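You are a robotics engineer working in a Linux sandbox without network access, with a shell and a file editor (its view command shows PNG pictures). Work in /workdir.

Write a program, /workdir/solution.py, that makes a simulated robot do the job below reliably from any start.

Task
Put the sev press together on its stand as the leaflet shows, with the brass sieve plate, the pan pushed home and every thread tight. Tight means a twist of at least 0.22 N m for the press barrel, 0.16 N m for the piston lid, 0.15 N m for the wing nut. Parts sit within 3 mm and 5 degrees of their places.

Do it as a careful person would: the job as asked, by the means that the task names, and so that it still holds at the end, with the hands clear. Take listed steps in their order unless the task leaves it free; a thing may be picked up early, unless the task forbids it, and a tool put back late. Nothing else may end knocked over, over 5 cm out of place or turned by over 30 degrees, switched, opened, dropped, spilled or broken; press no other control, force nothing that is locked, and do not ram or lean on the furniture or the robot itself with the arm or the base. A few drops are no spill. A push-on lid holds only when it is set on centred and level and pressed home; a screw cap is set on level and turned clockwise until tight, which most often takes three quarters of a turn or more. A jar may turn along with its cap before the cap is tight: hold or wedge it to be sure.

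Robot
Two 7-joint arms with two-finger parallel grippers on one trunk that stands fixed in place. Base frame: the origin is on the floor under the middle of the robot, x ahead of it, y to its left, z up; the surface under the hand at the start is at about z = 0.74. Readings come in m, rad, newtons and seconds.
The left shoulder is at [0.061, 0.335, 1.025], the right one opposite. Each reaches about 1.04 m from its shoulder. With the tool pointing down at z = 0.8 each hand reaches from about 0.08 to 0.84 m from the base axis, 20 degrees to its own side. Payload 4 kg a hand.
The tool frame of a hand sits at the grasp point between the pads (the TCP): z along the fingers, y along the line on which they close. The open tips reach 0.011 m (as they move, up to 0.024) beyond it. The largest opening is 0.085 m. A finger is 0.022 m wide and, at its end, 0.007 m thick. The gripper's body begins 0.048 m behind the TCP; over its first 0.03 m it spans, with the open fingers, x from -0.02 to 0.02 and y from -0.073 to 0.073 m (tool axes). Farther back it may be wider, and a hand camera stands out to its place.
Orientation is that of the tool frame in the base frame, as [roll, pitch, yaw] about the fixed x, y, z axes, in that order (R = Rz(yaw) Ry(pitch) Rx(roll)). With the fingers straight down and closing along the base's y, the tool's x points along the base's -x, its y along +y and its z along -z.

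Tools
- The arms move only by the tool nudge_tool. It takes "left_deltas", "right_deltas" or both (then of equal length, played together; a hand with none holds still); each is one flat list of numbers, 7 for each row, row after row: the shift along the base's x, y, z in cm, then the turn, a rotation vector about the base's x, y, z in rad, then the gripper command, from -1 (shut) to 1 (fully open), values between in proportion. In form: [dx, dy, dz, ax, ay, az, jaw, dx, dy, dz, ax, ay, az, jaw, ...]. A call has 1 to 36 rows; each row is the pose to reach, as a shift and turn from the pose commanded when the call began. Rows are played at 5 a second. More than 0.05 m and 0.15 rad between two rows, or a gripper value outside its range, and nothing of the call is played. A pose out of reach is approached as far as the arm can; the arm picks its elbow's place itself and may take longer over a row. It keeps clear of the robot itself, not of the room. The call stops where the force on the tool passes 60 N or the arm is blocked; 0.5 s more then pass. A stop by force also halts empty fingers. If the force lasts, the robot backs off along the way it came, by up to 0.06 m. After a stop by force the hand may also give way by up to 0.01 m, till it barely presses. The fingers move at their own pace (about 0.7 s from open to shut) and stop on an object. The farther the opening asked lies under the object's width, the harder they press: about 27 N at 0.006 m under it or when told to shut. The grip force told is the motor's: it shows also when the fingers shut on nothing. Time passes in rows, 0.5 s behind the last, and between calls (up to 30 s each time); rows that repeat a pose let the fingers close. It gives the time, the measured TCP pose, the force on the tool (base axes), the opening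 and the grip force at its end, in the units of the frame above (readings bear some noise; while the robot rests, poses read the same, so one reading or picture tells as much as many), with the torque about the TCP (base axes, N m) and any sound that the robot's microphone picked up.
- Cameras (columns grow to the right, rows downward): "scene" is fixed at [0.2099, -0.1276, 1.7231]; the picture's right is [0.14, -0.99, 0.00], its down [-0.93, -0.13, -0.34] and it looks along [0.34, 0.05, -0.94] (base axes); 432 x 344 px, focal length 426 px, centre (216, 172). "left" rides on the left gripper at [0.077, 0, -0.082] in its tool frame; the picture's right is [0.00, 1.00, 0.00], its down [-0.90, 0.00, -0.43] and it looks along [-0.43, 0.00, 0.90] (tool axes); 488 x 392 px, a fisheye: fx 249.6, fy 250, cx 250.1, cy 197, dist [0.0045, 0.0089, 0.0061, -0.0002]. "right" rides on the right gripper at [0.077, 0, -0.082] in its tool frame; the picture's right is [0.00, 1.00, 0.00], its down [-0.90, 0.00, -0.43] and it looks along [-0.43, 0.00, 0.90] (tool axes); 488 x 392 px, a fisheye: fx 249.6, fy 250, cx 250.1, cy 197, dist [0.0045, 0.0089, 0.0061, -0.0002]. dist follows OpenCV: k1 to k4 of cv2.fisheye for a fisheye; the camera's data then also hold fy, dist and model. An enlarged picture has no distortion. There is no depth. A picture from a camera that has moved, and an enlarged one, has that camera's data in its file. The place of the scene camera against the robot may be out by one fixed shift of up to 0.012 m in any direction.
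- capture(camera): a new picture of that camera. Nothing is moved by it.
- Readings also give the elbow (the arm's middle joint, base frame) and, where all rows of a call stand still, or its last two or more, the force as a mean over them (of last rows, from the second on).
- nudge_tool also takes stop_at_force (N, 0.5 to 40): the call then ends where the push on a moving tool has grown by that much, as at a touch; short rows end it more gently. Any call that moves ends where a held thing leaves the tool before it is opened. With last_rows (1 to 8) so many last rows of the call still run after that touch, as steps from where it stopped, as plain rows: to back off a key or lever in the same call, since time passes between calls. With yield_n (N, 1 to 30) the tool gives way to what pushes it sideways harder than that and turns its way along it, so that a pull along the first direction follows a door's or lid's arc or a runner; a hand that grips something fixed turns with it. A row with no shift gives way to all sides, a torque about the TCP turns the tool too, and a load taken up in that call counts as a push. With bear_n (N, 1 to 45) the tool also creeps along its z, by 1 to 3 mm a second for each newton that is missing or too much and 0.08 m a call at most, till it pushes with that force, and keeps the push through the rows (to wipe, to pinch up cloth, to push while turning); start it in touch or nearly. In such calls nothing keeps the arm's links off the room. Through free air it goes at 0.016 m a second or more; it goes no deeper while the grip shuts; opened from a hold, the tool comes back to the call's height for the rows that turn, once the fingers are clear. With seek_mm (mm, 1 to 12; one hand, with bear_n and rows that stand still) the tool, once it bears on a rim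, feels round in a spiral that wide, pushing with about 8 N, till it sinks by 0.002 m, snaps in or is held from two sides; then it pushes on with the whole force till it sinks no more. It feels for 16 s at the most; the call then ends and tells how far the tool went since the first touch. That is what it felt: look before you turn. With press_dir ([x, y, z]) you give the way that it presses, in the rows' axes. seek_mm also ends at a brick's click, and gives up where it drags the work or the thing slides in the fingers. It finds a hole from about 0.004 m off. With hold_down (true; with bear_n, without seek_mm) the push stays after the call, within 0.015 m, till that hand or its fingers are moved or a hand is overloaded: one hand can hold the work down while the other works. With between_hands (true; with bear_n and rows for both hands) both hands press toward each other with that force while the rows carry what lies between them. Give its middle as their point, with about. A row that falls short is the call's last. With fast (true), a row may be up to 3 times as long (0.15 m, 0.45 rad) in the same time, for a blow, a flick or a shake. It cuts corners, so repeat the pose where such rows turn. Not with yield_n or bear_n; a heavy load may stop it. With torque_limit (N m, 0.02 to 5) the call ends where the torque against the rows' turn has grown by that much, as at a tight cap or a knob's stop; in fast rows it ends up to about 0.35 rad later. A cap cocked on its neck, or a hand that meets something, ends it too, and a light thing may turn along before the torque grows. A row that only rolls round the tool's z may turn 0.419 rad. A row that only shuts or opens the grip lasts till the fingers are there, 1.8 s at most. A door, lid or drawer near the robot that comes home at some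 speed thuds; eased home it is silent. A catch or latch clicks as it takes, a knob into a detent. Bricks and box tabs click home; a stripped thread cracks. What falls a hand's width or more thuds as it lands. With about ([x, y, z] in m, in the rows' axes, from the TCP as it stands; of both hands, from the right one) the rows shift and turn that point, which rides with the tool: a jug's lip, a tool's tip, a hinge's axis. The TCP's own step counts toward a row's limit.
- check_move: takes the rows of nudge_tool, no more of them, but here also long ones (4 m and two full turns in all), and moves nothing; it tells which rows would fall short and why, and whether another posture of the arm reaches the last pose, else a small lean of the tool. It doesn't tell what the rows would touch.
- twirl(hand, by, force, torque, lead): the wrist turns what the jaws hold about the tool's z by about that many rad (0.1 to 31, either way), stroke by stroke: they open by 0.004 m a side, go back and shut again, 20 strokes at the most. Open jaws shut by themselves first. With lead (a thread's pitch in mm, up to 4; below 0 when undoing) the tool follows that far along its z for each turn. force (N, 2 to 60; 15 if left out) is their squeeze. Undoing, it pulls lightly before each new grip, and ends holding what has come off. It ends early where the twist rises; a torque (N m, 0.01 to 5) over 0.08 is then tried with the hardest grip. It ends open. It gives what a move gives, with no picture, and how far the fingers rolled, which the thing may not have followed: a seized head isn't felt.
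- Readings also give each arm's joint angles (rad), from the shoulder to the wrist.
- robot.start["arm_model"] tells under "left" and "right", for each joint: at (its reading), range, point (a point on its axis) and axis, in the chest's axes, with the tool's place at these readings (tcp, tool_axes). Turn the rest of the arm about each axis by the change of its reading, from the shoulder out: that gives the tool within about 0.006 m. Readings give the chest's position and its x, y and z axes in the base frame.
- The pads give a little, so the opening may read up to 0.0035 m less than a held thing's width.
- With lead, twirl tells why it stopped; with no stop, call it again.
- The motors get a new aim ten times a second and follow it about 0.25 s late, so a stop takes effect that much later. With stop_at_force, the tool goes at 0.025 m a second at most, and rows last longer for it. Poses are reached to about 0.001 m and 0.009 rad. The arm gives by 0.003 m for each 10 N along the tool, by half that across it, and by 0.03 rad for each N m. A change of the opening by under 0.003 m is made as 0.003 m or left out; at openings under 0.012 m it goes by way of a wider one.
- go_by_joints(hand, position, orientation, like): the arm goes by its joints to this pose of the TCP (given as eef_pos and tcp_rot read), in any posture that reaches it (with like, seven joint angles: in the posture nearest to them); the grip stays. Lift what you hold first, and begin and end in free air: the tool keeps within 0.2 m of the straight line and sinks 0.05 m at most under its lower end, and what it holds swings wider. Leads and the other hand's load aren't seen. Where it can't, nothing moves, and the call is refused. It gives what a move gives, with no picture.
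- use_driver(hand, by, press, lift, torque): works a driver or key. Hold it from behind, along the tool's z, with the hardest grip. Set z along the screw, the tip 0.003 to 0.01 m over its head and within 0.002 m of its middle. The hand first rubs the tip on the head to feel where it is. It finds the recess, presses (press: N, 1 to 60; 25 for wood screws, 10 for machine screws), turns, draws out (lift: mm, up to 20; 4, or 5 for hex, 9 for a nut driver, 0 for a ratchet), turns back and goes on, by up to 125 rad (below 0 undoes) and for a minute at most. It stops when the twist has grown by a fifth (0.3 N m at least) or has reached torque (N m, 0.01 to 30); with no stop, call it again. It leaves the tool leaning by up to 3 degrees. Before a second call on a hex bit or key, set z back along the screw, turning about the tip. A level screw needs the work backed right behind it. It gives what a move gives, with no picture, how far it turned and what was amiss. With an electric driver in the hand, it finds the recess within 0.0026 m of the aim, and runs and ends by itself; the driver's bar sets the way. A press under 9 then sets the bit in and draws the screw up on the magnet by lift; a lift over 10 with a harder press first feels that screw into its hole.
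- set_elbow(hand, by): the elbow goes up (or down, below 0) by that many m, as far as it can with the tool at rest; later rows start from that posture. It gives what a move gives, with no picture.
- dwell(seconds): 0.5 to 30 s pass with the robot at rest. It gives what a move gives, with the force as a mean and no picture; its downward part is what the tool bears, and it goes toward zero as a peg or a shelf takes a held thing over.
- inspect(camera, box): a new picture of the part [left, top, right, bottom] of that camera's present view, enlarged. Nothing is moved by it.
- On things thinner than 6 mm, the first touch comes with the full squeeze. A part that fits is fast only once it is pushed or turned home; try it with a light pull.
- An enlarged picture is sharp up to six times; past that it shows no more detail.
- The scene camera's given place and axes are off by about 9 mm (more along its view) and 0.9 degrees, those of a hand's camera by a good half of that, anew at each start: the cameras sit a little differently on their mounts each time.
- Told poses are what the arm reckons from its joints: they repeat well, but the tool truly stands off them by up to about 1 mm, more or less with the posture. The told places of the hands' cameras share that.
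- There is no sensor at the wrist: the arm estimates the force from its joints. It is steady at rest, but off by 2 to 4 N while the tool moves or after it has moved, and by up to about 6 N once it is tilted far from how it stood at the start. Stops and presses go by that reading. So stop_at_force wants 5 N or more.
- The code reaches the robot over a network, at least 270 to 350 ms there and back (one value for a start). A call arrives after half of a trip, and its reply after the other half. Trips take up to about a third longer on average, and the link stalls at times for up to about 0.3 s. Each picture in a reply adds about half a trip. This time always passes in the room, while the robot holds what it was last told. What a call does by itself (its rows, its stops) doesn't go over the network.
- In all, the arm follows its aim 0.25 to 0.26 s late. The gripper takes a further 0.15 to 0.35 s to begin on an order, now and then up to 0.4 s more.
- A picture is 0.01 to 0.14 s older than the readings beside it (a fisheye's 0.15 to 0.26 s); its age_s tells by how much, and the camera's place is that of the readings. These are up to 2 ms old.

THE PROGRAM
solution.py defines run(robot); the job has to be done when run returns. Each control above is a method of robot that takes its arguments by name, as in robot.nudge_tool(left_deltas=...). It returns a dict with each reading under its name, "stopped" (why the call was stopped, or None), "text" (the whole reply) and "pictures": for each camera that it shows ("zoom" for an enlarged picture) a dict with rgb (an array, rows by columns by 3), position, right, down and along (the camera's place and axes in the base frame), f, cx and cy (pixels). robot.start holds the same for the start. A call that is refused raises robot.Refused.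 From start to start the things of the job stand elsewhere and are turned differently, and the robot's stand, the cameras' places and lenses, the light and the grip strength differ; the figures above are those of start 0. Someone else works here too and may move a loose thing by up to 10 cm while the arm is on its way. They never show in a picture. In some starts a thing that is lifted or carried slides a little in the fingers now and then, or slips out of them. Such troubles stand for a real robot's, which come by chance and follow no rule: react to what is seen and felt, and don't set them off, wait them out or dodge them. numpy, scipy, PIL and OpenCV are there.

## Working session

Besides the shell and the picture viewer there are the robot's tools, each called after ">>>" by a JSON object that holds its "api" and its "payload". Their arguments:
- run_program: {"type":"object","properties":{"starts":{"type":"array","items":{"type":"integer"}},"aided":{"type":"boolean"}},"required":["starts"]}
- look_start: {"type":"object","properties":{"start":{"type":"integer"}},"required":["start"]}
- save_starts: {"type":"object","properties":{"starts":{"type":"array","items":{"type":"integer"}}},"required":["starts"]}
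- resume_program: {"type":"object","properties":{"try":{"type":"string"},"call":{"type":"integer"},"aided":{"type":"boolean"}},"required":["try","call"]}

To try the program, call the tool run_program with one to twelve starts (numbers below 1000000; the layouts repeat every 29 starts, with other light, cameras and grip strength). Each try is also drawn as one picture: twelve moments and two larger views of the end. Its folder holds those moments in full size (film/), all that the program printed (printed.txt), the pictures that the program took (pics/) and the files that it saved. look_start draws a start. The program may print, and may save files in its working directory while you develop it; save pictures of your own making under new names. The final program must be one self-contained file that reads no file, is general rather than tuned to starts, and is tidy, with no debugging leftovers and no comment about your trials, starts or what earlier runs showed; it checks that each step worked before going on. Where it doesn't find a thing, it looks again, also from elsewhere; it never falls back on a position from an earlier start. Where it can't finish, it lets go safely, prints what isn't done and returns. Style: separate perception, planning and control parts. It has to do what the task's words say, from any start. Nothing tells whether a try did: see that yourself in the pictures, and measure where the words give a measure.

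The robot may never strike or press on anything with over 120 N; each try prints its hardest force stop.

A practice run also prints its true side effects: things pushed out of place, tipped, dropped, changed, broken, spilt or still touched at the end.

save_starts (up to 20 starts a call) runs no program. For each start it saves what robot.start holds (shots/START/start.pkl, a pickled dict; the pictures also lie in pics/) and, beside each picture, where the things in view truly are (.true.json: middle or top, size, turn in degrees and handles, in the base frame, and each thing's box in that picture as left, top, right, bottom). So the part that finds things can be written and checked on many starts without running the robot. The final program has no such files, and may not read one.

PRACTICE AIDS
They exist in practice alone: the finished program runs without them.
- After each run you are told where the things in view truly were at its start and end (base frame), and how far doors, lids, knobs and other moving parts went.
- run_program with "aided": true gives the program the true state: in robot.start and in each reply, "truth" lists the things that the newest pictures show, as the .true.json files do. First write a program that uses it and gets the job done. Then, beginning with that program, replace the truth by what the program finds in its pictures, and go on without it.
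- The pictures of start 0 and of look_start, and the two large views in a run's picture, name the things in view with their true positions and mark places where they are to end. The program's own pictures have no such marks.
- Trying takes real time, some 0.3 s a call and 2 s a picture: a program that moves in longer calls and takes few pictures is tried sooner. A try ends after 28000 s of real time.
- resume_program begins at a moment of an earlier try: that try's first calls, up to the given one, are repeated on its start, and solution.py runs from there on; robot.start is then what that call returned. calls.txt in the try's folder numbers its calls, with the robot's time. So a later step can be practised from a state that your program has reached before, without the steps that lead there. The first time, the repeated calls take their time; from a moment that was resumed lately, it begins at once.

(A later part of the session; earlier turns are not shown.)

```bash
cd /workdir && cat src/d_arm.py src/e_bench.py
```

```text
# ======================================================================================
# Control
# ======================================================================================

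class Trouble(Exception):
    """A step did not work out."""


class Arm:
    """One arm with its gripper and its camera."""

    def __init__(self, robot, side):
        self.robot, self.side = robot, side
        self.reply = robot.start
        self.kinematics = Kinematics(robot.start["arm_model"][side], robot.start["chest position"])
        self.camera = Camera()
        self.overview = View(robot.start["pictures"][side], self.camera)
        self.jaw = WIDEST
        self.held = None
        self.in_hand = None
        self.grasp = None
        place = np.array([0.42, 0.38 * self.kinematics.outward, 1.06])
        self.rest = shift(*place) @ turn(Z * np.pi) @ DOWN

    def call(self, control, **arguments):
        try:
            return getattr(self.robot, control)(**arguments)
        except self.robot.Refused as refusal:
            raise Trouble(f"{control} was refused: {refusal}") from None

    def reading(self, name):
        return np.array(self.reply[f"{self.side}_{name}"])

    @property
    def pose(self):
        return pose_of(Rotation.from_euler("xyz", self.reading("tcp_rot")).as_matrix(), self.reading("eef_pos"))

    @property
    def opening(self):
        return float(self.reading("opening"))

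    @property
    def twist(self):
        """The torque against a clockwise turn of the tool."""
        return float(-self.reading("ft_torque") @ self.pose[:3, 2])

    @property
    def load(self):
        """The hand and what it holds, as bodies in the tool frame."""
        hand = [(hand_shape(self.opening), np.eye(4))]
        return hand + [(self.held.shape, self.in_hand)] if self.held else hand

    @property
    def gripping(self):
        """Whether something keeps the fingers from closing as far as they were told to."""
        return self.opening > self.jaw + 0.0015

    def send(self, path, **options):
        """Plays up to 36 poses as one call and returns why it stopped early, if it did."""
        start = self.pose
        jaw = float(np.clip(2 * self.jaw / WIDEST - 1, -1, 1))
        rows = [[*(100 * (pose[:3, 3] - start[:3, 3])), *rotvec_between(start, pose), jaw] for pose in path]
        self.reply = self.call("nudge_tool", **{f"{self.side}_deltas": np.ravel(rows).tolist()}, **options)
        return self.reply["stopped"]

    def follow(self, path, **options):
        """Moves along a path through free air."""
        while len(path):
            turns = [np.linalg.norm(rotvec_between(self.pose, pose)) for pose in path[:36]]
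            count = max(1, int(np.argmax(np.append(turns, np.pi) > 1.9)))
            stopped = self.send(path[:count], **options)
            if stopped:
                raise Trouble(f"the {self.side} arm was stopped: {stopped}")
            goal, path = path[count - 1], path[count:]
            if np.linalg.norm(goal[:3, 3] - self.pose[:3, 3]) > 0.008 or np.linalg.norm(rotvec_between(goal, self.pose)) > 0.04:
                dbg('short', goal[:3, 3], self.pose[:3, 3], rotvec_between(goal, self.pose), self.reading('joint angles'), self.reading('contact_force'), self.reply['text'][-200:])
                if np.linalg.norm(self.reading("contact_force")) < 10:
                    self.kinematics.barred.append(self.kinematics.wrist(goal))
                raise Trouble(f"the {self.side} arm fell short")
            self.raise_elbow()

    def slide(self, goal, step=0.01):
        self.follow(straight(self.pose, goal, step))

    def feel(self, goal, force=8.0, step=0.002):
        """Moves straight to a pose, slowly; tells whether a touch ended the move."""
        path = straight(self.pose, goal, step)
        return any(self.send(path[k:k + 36], stop_at_force=force) for k in range(0, len(path), 36))

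    def seek(self):
        """Feels round in a spiral until what the hand holds sinks into its seat."""
        self.send([self.pose] * 2, bear_n=9, seek_mm=4, press_dir=[0, 0, -1])

    def spin(self, angle, step=0.14, **options):
        """Turns the tool about its own axis; tells whether the turn was stopped."""
        start, count = self.pose, int(abs(angle) / step) + 1
        path = [start @ turn(Z * angle * (k + 1) / count) for k in range(count)]
        return any(self.send(path[k:k + 12], **options) for k in range(0, count, 12))

    def twirl(self, angle, torque, pitch):
        """Screws what lies between the fingers; gives the angle turned and whether the torque was reached."""
        self.reply = self.call("twirl", hand=self.side, by=angle, force=20, torque=torque, lead=np.sign(angle) * pitch)
        self.jaw = self.opening
        return abs(self.reply["fingers rolled"]), "torque asked for" in (self.reply["stopped"] or "")

    def raise_elbow(self):
        top = self.kinematics.posture(self.pose)[0]
        if np.linalg.norm(top - self.reading("elbow")) > 0.05:
            self.reply = self.call("set_elbow", hand=self.side, by=0.3)

    def unwind(self, pose):
        """Goes to a pose in free air by the joints, into the posture that the plans count on."""
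        angles = Rotation.from_matrix(pose[:3, :3]).as_euler("xyz")
        self.reply = self.call("go_by_joints", hand=self.side, position=pose[:3, 3].tolist(),
                               orientation=angles.tolist(), like=self.kinematics.joints(pose))

    def set_jaw(self, opening):
        self.jaw = float(np.clip(opening, 0, WIDEST))
        self.send([self.pose])

    def grip(self, width):
        """Shuts on a thing; tells whether it has the width that it should."""
        self.set_jaw(width - 0.0065)
        return self.gripping and abs(self.opening - width) < 0.003

    def picture(self, point=None, radius=0.0):
        """A view from the hand's camera: all of it, or enlarged on a ball round a point."""
        if point is None:
            picture = self.call("capture", camera=self.side)["pictures"][self.side]
        else:
            point = apply(self.overview.tool @ inverse(self.pose), point)
            size = self.overview.size
            half = np.clip(radius * self.overview.pixels_per_metre(point), size[0] / 12, size[1] / 2 - 1)
            middle = np.clip(self.overview.project(point), half, size - half)
            window = np.round(np.concatenate([middle - half, middle + half])).astype(int).tolist()
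            picture = self.call("inspect", camera=self.side, box=window)["pictures"]["zoom"]
        if not self.camera.count:
            self.camera.balance(picture["rgb"])
        self.camera.compare(picture, self.pose)
        return View(picture, self.camera, self.opening)


AREA = ((0.3, -0.6), (0.92, 0.48))
UNSEEN = (Shape([box((330, 950), (-620, 520), (0, 85), PAPER)], 30.0), shift(z=TABLE))
CALIBRATION_VIEWS = ((0.24, 0.6, -2.2), (0.3, 0.1, -1.1), (0.23, 0.55, 0.0), (0.21, 0.1, 1.1),
                     (0.24, 0.6, 2.2), (0.32, 0.7, 1.5))


class Bench:
    """The things on the table as they were last seen, and the arms that go round and look at them."""

    def __init__(self, robot):
        self.arms = [Arm(robot, side) for side in ("left", "right")]
        self.things = {thing.name: thing for thing in press_things()}
        self.stand = self.things["stand"]
        self.boards = [self.things["large board"], self.things["small board"]]
        self.active = self.arms[0]
        self.overviews = []
        self.seen = {}

    def bodies(self, *without):
        without += tuple(arm.held for arm in self.arms)
        return [thing.body for thing in self.things.values() if thing.pose is not None and thing not in without]

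    def room(self, *without):
        floors = [thing for thing in self.things.values() if thing.fitted or thing in (self.stand, *self.boards)]
        return Surroundings(self.arms, [thing.body for thing in floors if thing not in without],
                            self.bodies(*without, *floors))

    def obstacles(self, arm):
        hands = [(hand_shape(WIDEST), other.rest) for other in self.arms if other is not arm]
        unseen = [UNSEEN] if any(thing.pose is None for thing in self.things.values()) else []
        return self.bodies() + hands + unseen

    def go(self, arm, goal, opening=None):
        """Brings a hand to a pose by a clear way, the other hand to its rest first. Down among the
        things it goes gently, as one of them may have been moved."""
        if arm is not self.active:
            self.go(self.active, self.active.rest)
            self.active = arm
        if opening is not None and opening != arm.jaw:
            sweep = [(hand_shape(width), arm.pose) for width in np.linspace(arm.opening, opening, 4)]
            if clearance(sweep, self.obstacles(arm)) < 0.005:
                self.go(arm, arm.rest)
            arm.set_jaw(opening)
        if np.allclose(goal, arm.pose, atol=0.001):
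            return
        path = route(arm.kinematics, arm.pose, goal, arm.load, self.obstacles(arm))
        if path is None:
            legs = [route(arm.kinematics, *ends, arm.load, self.obstacles(arm))
                    for ends in ((arm.pose, arm.rest), (arm.rest, goal))]
            if any(leg is None for leg in legs):
                raise Trouble(f"there is no clear way for the {arm.side} arm")
            path = np.concatenate(legs)
        high = [k for k, pose in enumerate(path) if clearance(carried(arm.load, pose), [], floor=TABLE + 0.07) > 0]
        swift = max(high, default=-1) + 1
        arm.follow(path[:swift])
        arm.follow(path[swift:], stop_at_force=15)

    def look(self, point, radius, views=(), arms=None, distance=0.23, slant=0.5, roll=None, at=None):
        """An enlarged view of a point, from another side than the given views, unhidden if it can be."""
        options = []
        for arm in arms or self.arms:
            eyes = [view.eye for view in views]
            for cost, pose in viewpoints(arm.kinematics, arm.pose, point, distance, slant, eyes):
                cost += 0.5 * (arm is not self.active)
                if roll is not None:
                    cost += 2 * abs(arm.kinematics.roll(pose) - roll * arm.kinematics.outward)
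                options.append((cost, arm, pose))
        clear = []
        for cost, arm, pose in sorted(options, key=lambda option: option[0]):
            if len(clear) < 12 and clearance(arm.kinematics.limb(arm.load, pose), self.obstacles(arm)) > 0.018:
                hidden = hidden_share(apply(pose, MOUNT[:3, 3]), point, radius / 3, self.bodies(at)) if at else 0
                clear.append((cost + 2 * hidden, arm, pose))
        if not clear:
            raise Trouble("there is no place to look from")
        _, arm, pose = min(clear, key=lambda option: option[0])
        self.go(arm, pose)
        return arm.picture(point, radius)

    def survey(self):
        """Takes pictures of the whole table from above."""
        self.overviews = []
        for arm in sorted(self.arms, key=lambda arm: arm is not self.active):
            outward = arm.kinematics.outward
            for x, y in ((0.56, 0.315 * outward - 0.045), (0.53, 0.02 * outward)):
                self.go(arm, shift(x, y, TABLE + 0.3) @ turn(-Z * outward * np.pi / 2) @ DOWN)
                self.overviews.append(arm.picture())

    def calibrate(self, arm, middle):
        """Finds how the camera sits on the hand, from views of the stand and of the finger pads."""
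        views = [self.look(middle, 0.105, arms=[arm], distance=distance, slant=slant, roll=roll)
                 for distance, slant, roll in CALIBRATION_VIEWS]
        pads = []
        for opening, radius in ((0.06, 0.05), (0.02, 0.035)):
            arm.set_jaw(opening)
            view = arm.picture(apply(arm.pose, 0.005 * Z), radius)
            view.blockers = []
            pads.append((view, Shape(pad_prisms(arm.opening), 1.5), view.tool))
        arm.set_jaw(WIDEST)
        return fit_camera(self.stand, views, middle, arm.camera, pads)

    def take_stock(self):
        """Calibrates the cameras and finds everything on the table."""
        for arm in self.arms:
            arm.unwind(arm.rest)
        leaflet = self.things["leaflet"]
        for _ in range(3):
            self.survey()
            leaflet.pose = find_leaflet(leaflet.shape, self.overviews)[1]
            guesses = sightings(self.stand, self.overviews, AREA)
            fits = [self.calibrate(arm, apply(guess, self.stand.shape.centre))
                    for guess in guesses[:1] for arm in self.arms[::-1]]
            if fits and min(score for score, _ in fits) >= self.stand.match:
                break
        else:
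            raise Trouble("the stand was not found")
        self.stand.pose = fits[-1][1]
        leaflet.pose = find_leaflet(leaflet.shape, self.overviews)[1]
        for board in self.boards:
            taken = [other.centre for other in self.boards if other.pose is not None]
            guesses = [apply(guess, board.shape.centre) for guess in sightings(board, self.overviews, AREA)]
            guesses = [guess for guess in guesses if all(np.linalg.norm(guess - centre) > 0.18 for centre in taken)]
            if not guesses:
                raise Trouble(f"the {board.name} was not found")
            pose = max((recognise(board, self.overviews, guess) for guess in guesses[:2]), key=lambda fit: fit[0])[1]
            board.pose = max(board.twins(pose), key=lambda twin: twin[0, 0])
        for thing in self.things.values():
            if thing.pose is None:
                self.find(thing)
        for board in self.boards:
            near = [view for thing, views in self.seen.items() for view in views
                    if np.linalg.norm(thing.centre - board.centre) < 0.2]
            board.pose = polish(board, self.overviews + near, board.pose, self.bodies(board), (3, 2, 1.5))[1]
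            board.pose[2, 3] = TABLE

    def examine(self, thing, middle, expected=None):
        """Looks at a place from two sides for a thing; gives (agreement, pose, views)."""
        others, views = self.bodies(thing), []
        for _ in range(2):
            views.append(self.look(middle, thing.shape.radius + 0.024, views, at=thing))
            score, pose = 0.0, None
            if expected is not None:
                score, pose = polish(thing, views, expected, others, (5, 3.5, 2.5, 1.5, 1.2))
            if middle[2] < TABLE + 0.06:
                other = recognise(thing, views, middle, others)
                if pose is None or other[0] > score + 0.04 * (score > thing.match):
                    score, pose = other
            if score < 0.6 * thing.match:
                break
            middle = apply(pose, thing.shape.centre)
        dbg('examine', thing.name, score, pose, expected, views=views, items=[(thing.shape, pose)] + others)
        return score, pose, views

    def confirm(self, thing):
        """Looks at a thing where it should be and notes its pose; tells whether it is there."""
        if thing.pose is None:
            return False
        score, pose, views = self.examine(thing, thing.centre, thing.pose)
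        if score >= 0.8 * thing.match:
            self.accept(thing, pose, views)
        return score >= 0.8 * thing.match

    def locate(self, thing):
        """Makes sure of a thing's pose, searching the table if it is not where it was."""
        if not self.confirm(thing):
            print(f"Looking for the {thing.name}.")
            thing.pose, self.overviews = None, []
            self.find(thing)

    def find(self, thing):
        """Looks for a thing at the places where the overviews may show it, then in new overviews."""
        best = (0.0, None, None)
        for attempt in range(2):
            if attempt or not self.overviews:
                self.survey()
            taken = self.bodies(thing, self.stand, *self.boards)
            guesses = [guess for guess in sightings(thing, self.overviews, AREA)
                       if not overlaps((thing.shape, guess), taken)]
            for guess in guesses[:5]:
                best = max(best, self.examine(thing, apply(guess, thing.shape.centre)), key=lambda fit: fit[0])
                if best[0] >= thing.match:
                    break
            if best[0] >= 0.85 * thing.match:
                return self.accept(thing, *best[1:])
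        raise Trouble(f"the {thing.name} was not found")

    def accept(self, thing, pose, views):
        if thing.name == "barrel":
            if abs(knurl_balance(pose, views)) < 0.7:
                views = views + [self.look(apply(pose, thing.shape.centre), 0.05, views, slant=0.9, at=thing)]
            if knurl_balance(pose, views) < 0:
                pose = pose @ turn(X * np.pi, thing.shape.centre)
        thing.pose = settled(thing.shape, pose, [board.body for board in self.boards])
        self.seen[thing] = views

    def strays(self, view, near):
        """The loose things round one thing that a view does not show where they should be."""
        strays = []
        for thing in self.things.values():
            if thing.lift and not thing.fitted and thing is not near and thing.pose is not None:
                others = self.bodies(thing)
                if np.linalg.norm(thing.centre - near.centre) < 0.2 and share_in_sight(thing.body, view, others) > 0.5:
                    score = agreement(*thing.body, [view], others, 1.5 * MM)
                    dbg('neighbour', thing.name, score / thing.match)
                    if score < 0.5 * thing.match:
                        strays.append(thing)
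        return strays
```

```bash
cd /workdir && cat src/c_reach.py; cat build.py ed.py
```

```text
# ======================================================================================
# Planning
# ======================================================================================

ROOM = (-0.75, 0.53)
FOREARM = Shape([Prism(circle(82, sides=10), (-75, 260), BLACK)], 20.0)
DETOURS = ((0, 0), (0.09, 0), (0.13, 0), (0.09, 0.05), (0.17, 0), (0.13, 0.06), (0.24, 0), (0.17, 0.1),
           (0.24, 0.05), (0.24, 0.12), (0.24, 0.2), (0.3, 0.12), (0.3, 0.25), (0.05, 0), (0.05, 0.05))


class Kinematics:
    """An arm's posture for a tool pose, with the elbow at the top of its circle."""

    def __init__(self, model, chest):
        points = np.array(model["point"])
        self.shoulder = np.array([*points[0, :2], points[1, 2]]) + chest
        self.upper = np.linalg.norm(points[3] - points[1])
        self.fore = np.linalg.norm(points[5] - points[3])
        self.hand = np.linalg.norm(model["tcp"] - points[5])
        self.outward = np.sign(self.shoulder[1])
        self.barred = []

    def wrist(self, poses):
        return poses[..., :3, 3] - self.hand * poses[..., :3, 2]

    def posture(self, poses):
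        """The elbow's place, the wrist's distance, and the forearm twist, wrist bend and roll."""
        poses = np.asarray(poses)
        tool_x, tool_z = poses[..., :3, 0], poses[..., :3, 2]
        wrist = self.wrist(poses)
        span = np.linalg.norm(wrist - self.shoulder, axis=-1, keepdims=True)
        along = (wrist - self.shoulder) / span
        hinge = unit(np.cross(Z, along))
        foot = (self.upper ** 2 - self.fore ** 2 + span ** 2) / (2 * span)
        rise = np.sqrt(np.maximum(self.upper ** 2 - foot ** 2, 0))
        elbow = self.shoulder + foot * along + rise * np.cross(along, hinge)
        forearm = unit(wrist - elbow)
        pitch_axis = unit(np.cross(forearm, tool_z))
        twist = np.arctan2(np.sum(np.cross(hinge, pitch_axis) * forearm, -1), np.sum(hinge * pitch_axis, -1))
        bend = np.arccos(np.clip(np.sum(forearm * tool_z, -1), -1, 1))
        roll = np.arctan2(-np.sum(pitch_axis * tool_x, -1), np.sum(np.cross(tool_z, pitch_axis) * tool_x, -1))
        return elbow, span[..., 0], twist, bend, roll

    def limb(self, load, pose):
        """The forearm and what the tool carries, as bodies."""
        wrist = self.wrist(pose)
        return carried(load, pose) + [(FOREARM, shift(*wrist) @ turn(swing(Z, self.posture(pose)[0] - wrist)))]

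    def roll(self, poses):
        return self.posture(poses)[4]

    def slack(self, poses, any_roll=False):
        """How far the poses are inside the reach: in m, with 0.1 m for each rad of joint travel. The
        wrist keeps off the trunk, and off the places where the arm has fallen short."""
        _, span, twist, bend, roll = self.posture(poses)
        wrist = self.wrist(np.asarray(poses))
        angles = [2.3 - np.abs(twist), bend - 0.4, 1.92 - bend, 2.7 - np.abs(roll) * (not any_roll)]
        return np.min([self.upper + self.fore - 0.011 - span, span - 0.3, 0.1 * np.min(angles, axis=0),
                       wrist[..., 0] - 0.26 + np.maximum(self.outward * wrist[..., 1] - 0.1, 0),
                       *(np.linalg.norm(wrist - place, axis=-1) - 0.03 for place in self.barred)], axis=0)

    def joints(self, pose):
        elbow, span, twist, bend, roll = self.posture(pose)
        upper = elbow - self.shoulder
        ahead = unit((self.wrist(pose) - self.shoulder) * [1, 1, 0])
        crook = np.arccos((span ** 2 - self.upper ** 2 - self.fore ** 2) / (2 * self.upper * self.fore))
        angles = [-self.outward * heading(ahead), np.arctan2(upper @ ahead, upper[2]), 0.0, crook,
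                  self.outward * twist, bend, self.outward * roll]
        return [float(angle) for angle in angles]

    def blend(self, start, end):
        """Poses from start to end, rolling the way round that keeps the last joint off its stop."""
        tilt = swing(start[:3, 2], end[:3, 2])
        rest = inverse(turn(tilt) @ start) @ end
        spin = heading(rest[:3, 0])
        for _ in range(2):
            travel = np.linalg.norm(end[:3, 3] - start[:3, 3])
            count = int(max(travel / 0.03, np.hypot(spin, np.linalg.norm(tilt)) / 0.11)) + 1
            path = np.array([turn(tilt * t) @ start @ turn(Z * spin * t) for t in np.linspace(0, 1, count + 1)])
            path[:, :3, 3] = np.linspace(start[:3, 3], end[:3, 3], count + 1)
            rolls = self.roll(path)
            wraps = np.round((np.unwrap(rolls)[-1] - rolls[-1]) / (2 * np.pi))
            if not wraps:
                break
            spin -= 2 * np.pi * wraps
        return path[1:]


def straight(start, end, step=0.03):
    """Poses along the short way from start to end."""
    rotvec = rotvec_between(start, end)
    travel = end[:3, 3] - start[:3, 3]
    count = int(max(np.linalg.norm(travel) / step, np.linalg.norm(rotvec) / 0.11)) + 1
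    return np.array([shift(*(travel * t)) @ turn(rotvec * t, start[:3, 3]) @ start
                     for t in np.linspace(0, 1, count + 1)[1:]])


def clearance(moving, obstacles, limit=0.03, floor=TABLE):
    """The least distance of the moving bodies from the obstacles, the table and the room."""
    for shape, pose in moving:
        corners = apply(pose, shape.corners)
        limit = min(limit, corners[:, 2].min() - floor, ROOM[1] - corners[:, 1].max(),
                    corners[:, 1].min() - ROOM[0])
        for obstacle in obstacles:
            if limit > 0:
                limit = gap_between((shape, pose), obstacle, limit)
    return limit


def carried(load, pose):
    return [(shape, pose @ offset) for shape, offset in load]


def route(kinematics, start, goal, load, obstacles):
    """A clear path for the tool and its load, lifted and drawn in as far as needed, or None."""
    gaps = np.array([clearance(kinematics.limb(load, pose), obstacles) for pose in (start, goal)])
    if gaps[1] < 0:
        return None
    slack = min(0.0, *kinematics.slack([start, goal])) - 0.004
    far = np.linalg.norm(goal[:2, 3] - start[:2, 3]) > 0.1 or np.linalg.norm(rotvec_between(start, goal)) > 0.6
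    floors = [min(shape.lowest(pose) for shape, pose in carried(load, end)) for end in (start, goal)]

    def via(pose, rise, pull):
        inward = unit((kinematics.shoulder - pose[:3, 3]) * [1, 1, 0])
        return shift(*(pull * inward + max(rise, 0) * Z)) @ pose

    for height, pull in DETOURS:
        if far and not height:
            continue
        stops = [via(pose, TABLE + height - floor, pull) for pose, floor in zip((start, goal), floors)]
        stops = [start] + [stop for stop, end in zip(stops, (start, goal)) if not np.allclose(stop, end)] + [goal]
        path = np.concatenate([kinematics.blend(a, b) for a, b in itertools.pairwise(stops)])
        if kinematics.slack(path).min() < slack:
            continue
        away = np.linalg.norm(path[:, None, :3, 3] - [start[:3, 3], goal[:3, 3]], axis=-1)
        needed = np.minimum(0.02, (gaps - 0.3 * np.abs(gaps) - 0.001 + 0.15 * away).min(axis=1))
        if all(clearance(kinematics.limb(load, pose), obstacles, 0.021) >= least for pose, least in zip(path, needed)):
            return path
    return None


@functools.lru_cache(maxsize=None)
def sight_lines():
    """Tool axes, and rays of the hand's camera that pass clear of the fingers, for viewing."""
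    axes, rays, costs = [], [], []
    for azimuth, lean, bearing, aside in itertools.product(
            np.arange(24) * np.pi / 12, (0, 0.2, 0.4, -0.2), (0.05, 0.25, 0.42), (0, 0.35, -0.35)):
        axes.append(turn(Z * azimuth) @ DOWN @ turn(-Y * lean))
        rays.append(unit([-np.sin(bearing), np.sin(aside), np.cos(bearing)]))
        costs.append(0.5 * abs(lean) + 0.4 * abs(aside) + 0.3 * abs(bearing - 0.3))
    return np.array(axes), np.array(rays), np.array(costs)


def viewpoints(kinematics, start, point, distance, slant, eyes=()):
    """Reachable tool poses that view the point at about this slant and from a new side, best first."""
    poses, rays, costs = (values.copy() for values in sight_lines())
    sight = np.einsum("nij,nj->ni", poses[:, :3, :3], rays)
    poses[:, :3, 3] = point - distance * sight - poses[:, :3, :3] @ MOUNT[:3, 3]
    costs += 3 * np.abs(np.arccos(-sight[:, 2]) - slant)
    costs += np.linalg.norm(poses[:, :3, 3] - start[:3, 3], axis=1)
    costs += 0.15 * np.abs(kinematics.roll(poses) - kinematics.roll(start))
    for eye in eyes:
        costs += 4 * np.maximum(0.85 - np.arccos(np.clip(sight @ unit(point - eye), -1, 1)), 0)
    order = [k for k in np.argsort(costs)]
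    reachable = kinematics.slack(poses) > 0.005
    return [(costs[k], poses[k]) for k in order if reachable[k]]


import sys,glob,re
src=''.join(open(p).read() for p in sorted(glob.glob('/workdir/src/*.py')))
if len(sys.argv)==1: src=''.join(l for l in src.splitlines(True) if not re.match(r'\s*dbg[.(]',l))
for tail in sys.argv[1:]: src+='\n\n'+open(tail).read()
open('/workdir/solution.py','w').write(src)
print(len(src.splitlines()),'lines')
def sub(f,a,b,n=1):
    f='/workdir/src/'+f if '/' not in f else f
    s=open(f).read(); assert s.count(a)>=1,(f,a); assert n==0 or s.count(a)==n,(f,a,s.count(a)); open(f,'w').write(s.replace(a,b))
def between(f,a,b,new):
    f='/workdir/src/'+f if '/' not in f else f
    s=open(f).read(); i=s.index(a); j=s.index(b,i) if b else len(s); open(f,'w').write(s[:i]+new+s[j:])
```

```bash
cd /workdir && cat src/c_tasks.py
```

```text
SLANTS = (35, 45, 55, 65, 90, 115, 125, 135, 145, 180)
APPROACH = 0.045
SPOTS = list(itertools.product((0.40, 0.36, 0.44), (0.0, -0.08, 0.08, -0.16, 0.16, -0.24, 0.24)))
ASIDE = -1


@dataclass
class Pinch:
    """A family of pinches (mm, degrees): the heading of the closing line, the width along it and a
    point on it; the tool's leans about it; how far the tips may reach past the point; the greatest
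    lean with which the part can be fitted. In a grounded pinch the tips have to touch the floor."""
    bearing: float
    width: float
    point: tuple
    leans: tuple
    depths: tuple
    fit_lean: float = -1
    cost: float = 0.0
    grounded: bool = False


PINCHES = {
    "pan": [Pinch(0, 3.4, (51.7, 0, 32), (0, 15, 30), (12, 8, 4), 30)],
    "cup": [Pinch(90, 58.1, (0, 0, 19), (0, 15, 30), (6, 4, 2), 30),
            Pinch(65, 58.1, (0, 0, 19), (0, 15), (6, 4), 15, 0.3),
            Pinch(115, 58.1, (0, 0, 19), (0, 15), (6, 4), 15, 0.3),
            Pinch(90, 58.1, (0, 0, 13), SLANTS, (8, 4), cost=0.3)],
    "sieve plate": [Pinch(0, 49.4, (0, 0, 1.35), (0, 12, 24), (3.5, 2.6), 24),
                    Pinch(0, 49.4, (0, 0, 1.35), (0,), (0.7,), 0, 1.0, grounded=True)],
    "barrel": [Pinch(0, 50.0, (0, 0, 55), (0,), (16, 8), 0),
               Pinch(0, 50.0, (0, 0, 40), SLANTS, (12, 6)),
               Pinch(0, 50.0, (0, 0, 58), SLANTS[:5], (10,), cost=0.4),
               Pinch(0, 50.0, (0, 0, 20), SLANTS[2:], (10,), cost=0.4)],
    "lid": [Pinch(0, 59.4, (0, 0, 17), (0,), (3,), 0),
            Pinch(0, 59.4, (0, 0, 13.6), SLANTS, (10, 7, 4))],
    "crank": [Pinch(90, 19.6, (0, 0, 5.5), (0, 15, 30), (3.5, 1.5, -0.5), 30),
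              Pinch(0, 17.4, (62, 0, 23), (0, *SLANTS), (7, 4), cost=0.3),
              Pinch(90, 17.4, (62, 0, 23), (0, 20), (10,), cost=0.5)],
    "wing nut": [Pinch(0, 35.6, (0, 0, 13), (0, 15), (9, 5), 15),
                 Pinch(0, 35.6, (0, 0, 14), (45, 135, 150, 180), (5,), cost=0.5),
                 *[Pinch(roll, 35.4, (0, 0, 15), (80, 90), (6,), grounded=True) for roll in (0, 8, -8, 16, -16)]],
}


@dataclass(eq=False)
class Grasp:
    """A pinch: the tool's pose in the thing's frame and the width between the pads. A rough one
    serves only to put the thing aside, as the thing may turn in the fingers."""
    tool: np.ndarray
    width: float
    cost: float
    fits: bool = False
    grounded: bool = False
    rough: bool = False


def contact_length(shape, tool, width):
    """The length over which the shorter of the two pads touches the shape, were it a little off."""
    x, y, z = apply(inverse(tool), shape.points).T
    under = (np.abs(x) < 0.010) & (np.abs(tip_reach(width) - 0.0195 - z) < 0.018)
    touches = [under & (side * y > width / 2 - 0.8 * MM) for side in (1, -1)]
    return min(np.hypot(np.ptp(x[touch]), np.ptp(z[touch])) if touch.any() else 0.0 for touch in touches)


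def fingers_clear(shape, tool, width):
    return gap_between((finger_shape(width + 0.004), tool), (shape, np.eye(4)), MM) > 0.6 * MM


@functools.lru_cache(maxsize=None)
def grasps_of(thing):
    grasps = []
    for pinch in PINCHES[thing.name]:
        bearing, width = np.radians(pinch.bearing), pinch.width * MM
        for lean, depth in itertools.product({side * lean for lean in pinch.leans for side in (1, -1)}, pinch.depths):
            tool = (shift(*np.array(pinch.point) * MM) @ turn(level(bearing) * np.radians(lean))
                    @ turn(Z * (bearing + np.pi / 2)) @ DOWN @ shift(z=depth * MM - tip_reach(width)))
            length = 5 * MM if pinch.grounded else contact_length(thing.shape, tool, width)
            if length > 1.2 * MM and fingers_clear(thing.shape, tool, width):
                fits = abs(lean) <= pinch.fit_lean
                cost = pinch.cost + 2 * MM / length + 0.025 * (max(pinch.depths) - depth) + 0.01 * abs(lean) * fits
                for side in (tool, tool @ turn(Z * np.pi)):
                    blocks_view = fits and apply(inverse(side), thing.shape.centre)[0] > 0.015 and thing.name == "crank"
                    grasps.append(Grasp(side, width, cost + 0.6 * blocks_view, fits, pinch.grounded))
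    return grasps


def rough_grasps(thing):
    """Pinches from above for a thing as it lies, the better the more squarely the pads meet it."""
    points = apply(thing.pose, thing.shape.points) - thing.centre
    grasps = []
    for bearing, lean in itertools.product(np.arange(18) * np.pi / 18, (0, 0.3, -0.3)):
        axes = turn(Z * bearing) @ DOWN @ turn(Y * lean)
        x, y, z = (points @ axes[:3, :3]).T
        found = []
        for offset, tip in itertools.product(np.arange(x.min(), x.max(), 0.003),
                                             np.arange(z.max() - MM, z.min() + 0.004, -0.002)):
            firm = (np.abs(x - offset) < 0.0095) & (z < tip - 0.002) & (z > tip - 0.035)
            near = (np.abs(x - offset) < 0.0125) & (z < tip + MM)
            if firm.sum() < 8 or np.ptp(y[near]) > WIDEST - 0.012:
                continue
            pads = [np.column_stack([x, z])[firm & (side * y > (side * y[firm]).max() - 0.7 * MM)] for side in (1, -1)]
            skew = np.linalg.norm(pads[0][:, None] - pads[1], axis=-1).min() / max(np.ptp(y[firm]), MM)
            margin = tip - max(pad[:, 1].min() for pad in pads)
            slope = np.ptp(y[near]) - np.ptp(y[firm])
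            cost = 3 * skew + 150 * slope + 25 * abs(offset) + 0.003 / min(margin, 0.01)
            if cost < 3:
                found.append((cost, offset, tip, (y[near].max() + y[near].min()) / 2, np.ptp(y[near])))
        for cost, offset, tip, middle, width in sorted(found)[:6]:
            tool = inverse(thing.pose) @ shift(*thing.centre) @ axes @ shift(offset, middle, tip - tip_reach(width))
            if fingers_clear(thing.shape, tool, width):
                grasps += [Grasp(tool @ turn(Z * flip), width, 0.5 + cost, rough=True) for flip in (0, np.pi)]
    return grasps


@dataclass
class Move:
    """Which arm takes a thing, how, and the poses along which the thing is then set down."""
    arm: object
    grasp: Grasp
    source: np.ndarray
    opening: float
    way: np.ndarray
    cost: float


def posture_cost(kinematics, tools, width, back=APPROACH):
    """What it costs to have the tool at each pose and to back off from it: infinite out of reach
    or in the table."""
    slack = np.minimum(kinematics.slack(tools), kinematics.slack(tools @ shift(z=-back)) + 0.003)
    lowest = (tools[..., 2, :3] @ hand_shape(width).corners.T).min(axis=-1) + tools[..., 2, 3]
    cost = (12 * np.maximum(0.03 - slack, 0) + 0.04 * np.abs(kinematics.roll(tools))
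            + 0.6 * (1 + tools[..., 2, 2]) ** 2 + 0.5 * np.abs(tools[..., 2, 1]))
    return np.where((slack > 0.002) & (lowest > TABLE + 0.4 * MM), cost, np.inf)


def stroke_cost(kinematics, strokes, width):
    """The same for rows of poses, which count as infinite where the wrist would have to unwind."""
    smooth = np.abs(np.diff(kinematics.roll(strokes), axis=1)).max(axis=1) < 2
    return np.where(smooth, posture_cost(kinematics, strokes, width, 0.0).max(axis=1), np.inf)


@dataclass
class Surroundings:
    """What a hand has to mind: floors, which the fingers may come very near, and other obstacles."""
    arms: list
    floors: list
    obstacles: list

    def crowding(self, arm, tools, opening):
        """What it costs to have the hand at these poses: infinite where it is too near to things."""
        hands = arm.kinematics.limb([(hand_shape(opening), np.eye(4))], tools[-1])
        hands += [(hand_shape(opening), tool) for tool in tools[:-1]]
        parked = [(hand_shape(WIDEST), other.rest) for other in self.arms if other is not arm]
        gap = 3 * clearance(hands, self.floors, 0.003)
        gap = clearance(hands, self.obstacles + parked, gap, floor=0)
        return 1.5 * (1 - gap / 0.009) ** 2 if gap > 1.2 * MM else np.inf

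    def best_stroke(self, strokes, opening, prices=0.0):
        """The arm and the row of tool poses that suit best, or None."""
        strokes = np.array(strokes)
        options = [(cost, arm, stroke) for arm in self.arms
                   for cost, stroke in zip(stroke_cost(arm.kinematics, strokes, opening) + prices, strokes)]
        least, best = np.inf, None
        for cost, arm, stroke in sorted(options, key=lambda option: option[0]):
            if cost < least:
                cost += self.crowding(arm, stroke, opening)
                if cost < least:
                    least, best = cost, (arm, stroke)
        return best

    def free_spots(self, radius):
        disc = Shape([tube(radius / MM, (1, 90), PAPER)], 8.0)
        spots = [shift(*spot, TABLE) for spot in SPOTS]
        return [spot for spot in spots if clearance([(disc, spot)], self.floors + self.obstacles, floor=0) > 0]


def rested(shape, pose):
    """The pose into which a thing rocks when it is let go on the table."""
    if pose[2, 2] > 0.5:
        pose = turn(swing(pose[:3, 2], Z), pose[:3, 3]) @ pose
    return shift(z=TABLE - shape.lowest(pose)) @ pose


class Planner:
    """Finds how to bring one thing to its seat, setting it down on the way where it must.

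    Each of the ways is a row of poses that ends at the seat. stops counts the set-downs of a plan;
    with ASIDE the thing is merely put on a free spot as it lies.
    """

    def __init__(self, thing, room, ways=()):
        self.thing, self.room, self.ways = thing, room, np.array(ways)
        self.known = {}

    def next_move(self):
        """The first move of the shortest plan, and how often that plan sets the thing down."""
        for stops in range(4 if self.seat_in_reach() else 0):
            move = self.move(self.thing.pose, stops)
            if move:
                return move, stops
        return None, None

    def seat_in_reach(self):
        return len(self.ways) and any(self.recall(self.delivery, arm, grasp, 0)[1] is not None
                                      for arm in self.room.arms for grasp in grasps_of(self.thing) if grasp.fits)

    def recall(self, method, *arguments):
        key = (method.__name__, *(a.tobytes() if isinstance(a, np.ndarray) else a for a in arguments))
            self.known[key] = method(*arguments)

    def stagings(self, stops, bearing):
        """Ways down onto free spots of the table: upright at the last stop, also lying before. A thing
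        that rights itself may be let go tipped about the pinch, which runs along the bearing."""
        tilts = sorted({0.0, self.thing.rock, -self.thing.rock}, key=abs)
        upright = [turn(X * tilt) @ turn(-Z * bearing) for tilt in tilts]
        lying = [turn(X * np.pi / 2), turn(-X * np.pi / 2)]
        as_now = [pose_of(twin[:3, :3]) for twin in self.thing.twins(self.thing.pose)[:self.thing.folds or 1]]
        rests = {ASIDE: [pose_of(self.thing.pose[:3, :3])], 1: upright}.get(stops, upright + lying)
        rests = [rest @ shift(*-self.thing.shape.centre) for rest in rests + as_now * (stops > 1 and self.thing.rock > 0)]
        poses = [spot @ turn(Z * k * np.pi / 6) @ shift(z=-self.thing.shape.lowest(rest)) @ rest
                 for rest in rests for spot in self.room.free_spots(self.thing.shape.radius + 0.03)[:9] for k in range(12)]
        return np.array([[shift(z=0.025) @ pose, pose] for pose in poses]).reshape(-1, 2, 4, 4)

    def access(self, arm, grasp, pose, outward=(0.0, 0.015, 0.03, APPROACH)):
        """The cost and the opening with which the hand can come at, or leave, the thing."""
        tool = pose @ grasp.tool
        best, closed = (np.inf, None), self.room.crowding(arm, [tool], grasp.width)
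        for extra, penalty in ((0.022, 0.0), (0.013, 0.15), (0.008, 0.5)):
            if closed + penalty < best[0]:
                opening = min(grasp.width + extra, WIDEST)
                cost = self.room.crowding(arm, [tool @ shift(z=-back) for back in outward], opening)
                best = min(best, (max(cost, closed) + penalty, opening), key=lambda entry: entry[0])
        return best

    def way_costs(self, arm, grasp, stops):
        bearing = round(wrap(heading(grasp.tool[:, 1]), np.pi), 2) if self.thing.rock and stops > 0 else 0
        ways = self.recall(self.stagings, stops, bearing) if stops else self.ways
        tools = ways @ grasp.tool
        tools = np.concatenate([tools, tools[:, -1:] @ shift(z=-min(APPROACH, self.thing.shape.radius))], axis=1)
        return ways, stroke_cost(arm.kinematics, tools, grasp.width) + (0.001 * np.arange(len(ways)) if stops else 0)

    def delivery(self, arm, grasp, stops):
        """The cost and the way of setting the thing down from this grasp so that the plan can go on."""
        ways, costs = self.recall(self.way_costs, arm, grasp, stops)
        best = (np.inf, None)
        for k in np.argsort(costs)[:40]:
            if costs[k] >= best[0] - 0.25:
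                break
            cost = costs[k] + max(self.room.crowding(arm, ways[k] @ grasp.tool, grasp.width),
                                  self.access(arm, grasp, ways[k][-1], (0.0, APPROACH))[0])
            if cost < best[0] and stops > 0:
                onward = self.recall(self.move, rested(self.thing.shape, ways[k][-1]), stops - 1)
                cost = cost + 0.1 * onward.cost if onward else np.inf
            best = min(best, (cost, ways[k]), key=lambda entry: entry[0])
        return best

    def move(self, pose, stops):
        """The cheapest move from this pose in a plan with so many stops, or None."""
        sources = pose[None] if stops == ASIDE else self.thing.twins(pose)
        grasps = rough_grasps(self.thing) if stops == ASIDE else grasps_of(self.thing)
        options = []
        for arm, grasp in itertools.product(self.room.arms, grasps):
            if stops or grasp.fits:
                tools = sources @ grasp.tool
                costs = posture_cost(arm.kinematics, tools, grasp.width) + grasp.cost
                if grasp.grounded:
                    costs[(np.abs(tools[:, 2, 1]) > 0.08) | (tools[:, 2, 2] > -0.95)] = np.inf
                if np.isfinite(costs).any():
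                    onward = self.recall(self.way_costs, arm, grasp, stops)[1].min(initial=np.inf)
                    options += [(cost + onward, cost, arm, grasp, source) for cost, source in zip(costs, sources)]
        best = None
        for bound, cost, arm, grasp, source in sorted(options, key=lambda option: option[0]):
            limit = best.cost - 0.15 if best else np.inf
            if bound >= limit:
                break
            access, opening = self.recall(self.access, arm, grasp, source)
            if bound + access < limit:
                onward, way = self.recall(self.delivery, arm, grasp, stops)
                if cost + access + onward < limit:
                    best = Move(arm, grasp, source, opening, way, cost + access + onward)
        return best


@dataclass
class Seat:
    """Where a part goes, in mm over its base's origin: at the end, when it is merely set on, and
    when it is lined up above; with the turns (degrees) in which it may go on."""
    base: str
    final: float
    stop: float
    hover: float
    turns: tuple = tuple(range(0, 360, 15))


SEATS = {"cup": Seat("stand", 56.3, 56.3, 86, (90, 270)),
         "sieve plate": Seat("cup", 8, 31, 40),
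         "barrel": Seat("cup", 10.5, 17, 36),
         "lid": Seat("barrel", 57.3, 63.3, 87.5),
         "crank": Seat("lid", 58, 58, 93, (0, 90, 180, 270)),
         "wing nut": Seat("lid", 69, 75, 87)}
PAN_HOME = shift(0.008, 0, 0.0075)
HIGHEST_WORK = 0.245


def ways_down(seat, base):
    return [[base @ shift(z=height * MM) @ turn(Z * np.radians(angle)) for height in (seat.hover, seat.stop)]
            for angle in seat.turns]


def pan_ways(pan, stand, others):
    """Clear ways in under the ring, from level to nose first, that end a little short of home."""
    ways = []
    for pitch in np.radians((0, 18, 35)):
        outside = 50 + 18 * np.sin(pitch)
        noses = ((outside, 42, 1), (outside, 13, 1), (25, 12.5, 0.9), (0, 10.5, 0.62), (-25, 9.5, 0.28), (-32, 9, 0))
        way = [stand @ shift(x * MM, 0, z * MM) @ turn(-Y * pitch * share) @ shift(0.05) for x, z, share in noses]
        if clearance([(pan, pose) for pose in way], others) > 0.002:
            ways.append(way)
    return ways


def pushes(home):
    """Strokes in which the side of the shut fingers pushes the pan home by its tab."""
    strokes = []
    for lean, tilt, flip in itertools.product((0, 0.17, 0.35), (0, 0.3, -0.3), (0, np.pi)):
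        below = 0.016 if lean or tilt else 0.032
        tool = (shift(0.0534, 0, 0.042) @ turn(-Y * lean) @ turn(X * tilt, (0, 0, -0.008))
                @ shift(0.011, 0, tip_reach(0) - below) @ turn(Z * flip) @ DOWN)
        strokes.append([home @ shift(x, 0, z) @ tool for x, z in ((0.02, 0.04), (0.02, 0), (0, 0))])
    return strokes


def plunges(place, height, opening, back, leans=(0,)):
    """Strokes that bring the fingertips down the axis of a place to a height, in any turn."""
    tools = [place @ shift(z=height) @ turn(Z * angle) @ DOWN @ turn(Y * lean) @ shift(z=-tip_reach(opening))
             for angle in np.arange(12) * np.pi / 6 for lean in leans]
    return [[tool @ shift(z=-back), tool] for tool in tools]


def stand_shift(stand, arms, others):
    """A short clear slide of the stand that brings its top well into reach; zero if it is already."""
    def slack(step):
        tool = shift(*(stand.pose[:3, 3] + step + HIGHEST_WORK * Z)) @ DOWN
        return min(0.012, max(arm.kinematics.slack(tool, any_roll=True) for arm in arms))

    steps = [length * level(np.pi + angle) for length in (0.02, 0.028, 0.036, 0.044)
             for angle in (0, 0.15, -0.15, 0.3, -0.3, 0.45, -0.45, 0.7, -0.7)]
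    room = min(0.005, clearance([stand.body], others, floor=0) - MM)
    steps = [step for step in steps if slack(step) > slack(0 * step)
             and clearance([(stand.shape, shift(*step) @ stand.pose)], others, floor=0) > room]
    return max(steps, key=slack, default=np.zeros(3))


def drags(stand, step):
    """Strokes that take the stand by its ring and slide it, and prices for how they would twist it."""
    strokes, prices = [], []
    for angle, flip in itertools.product(np.radians((0, 25, -25, 180, 155, -155)), (1, -1)):
        tool = stand @ shift(*(0.0362 * level(angle) + 0.076 * Z)) @ turn(Z * (angle + flip * np.pi / 2)) @ DOWN
        strokes.append([shift(z=0.04) @ tool, tool, shift(*step) @ tool])
        prices.append(20 * abs(np.cross(tool[:3, 3] - apply(stand, 0.02 * X), unit(step))[2]))
    return strokes, np.array(prices)
```

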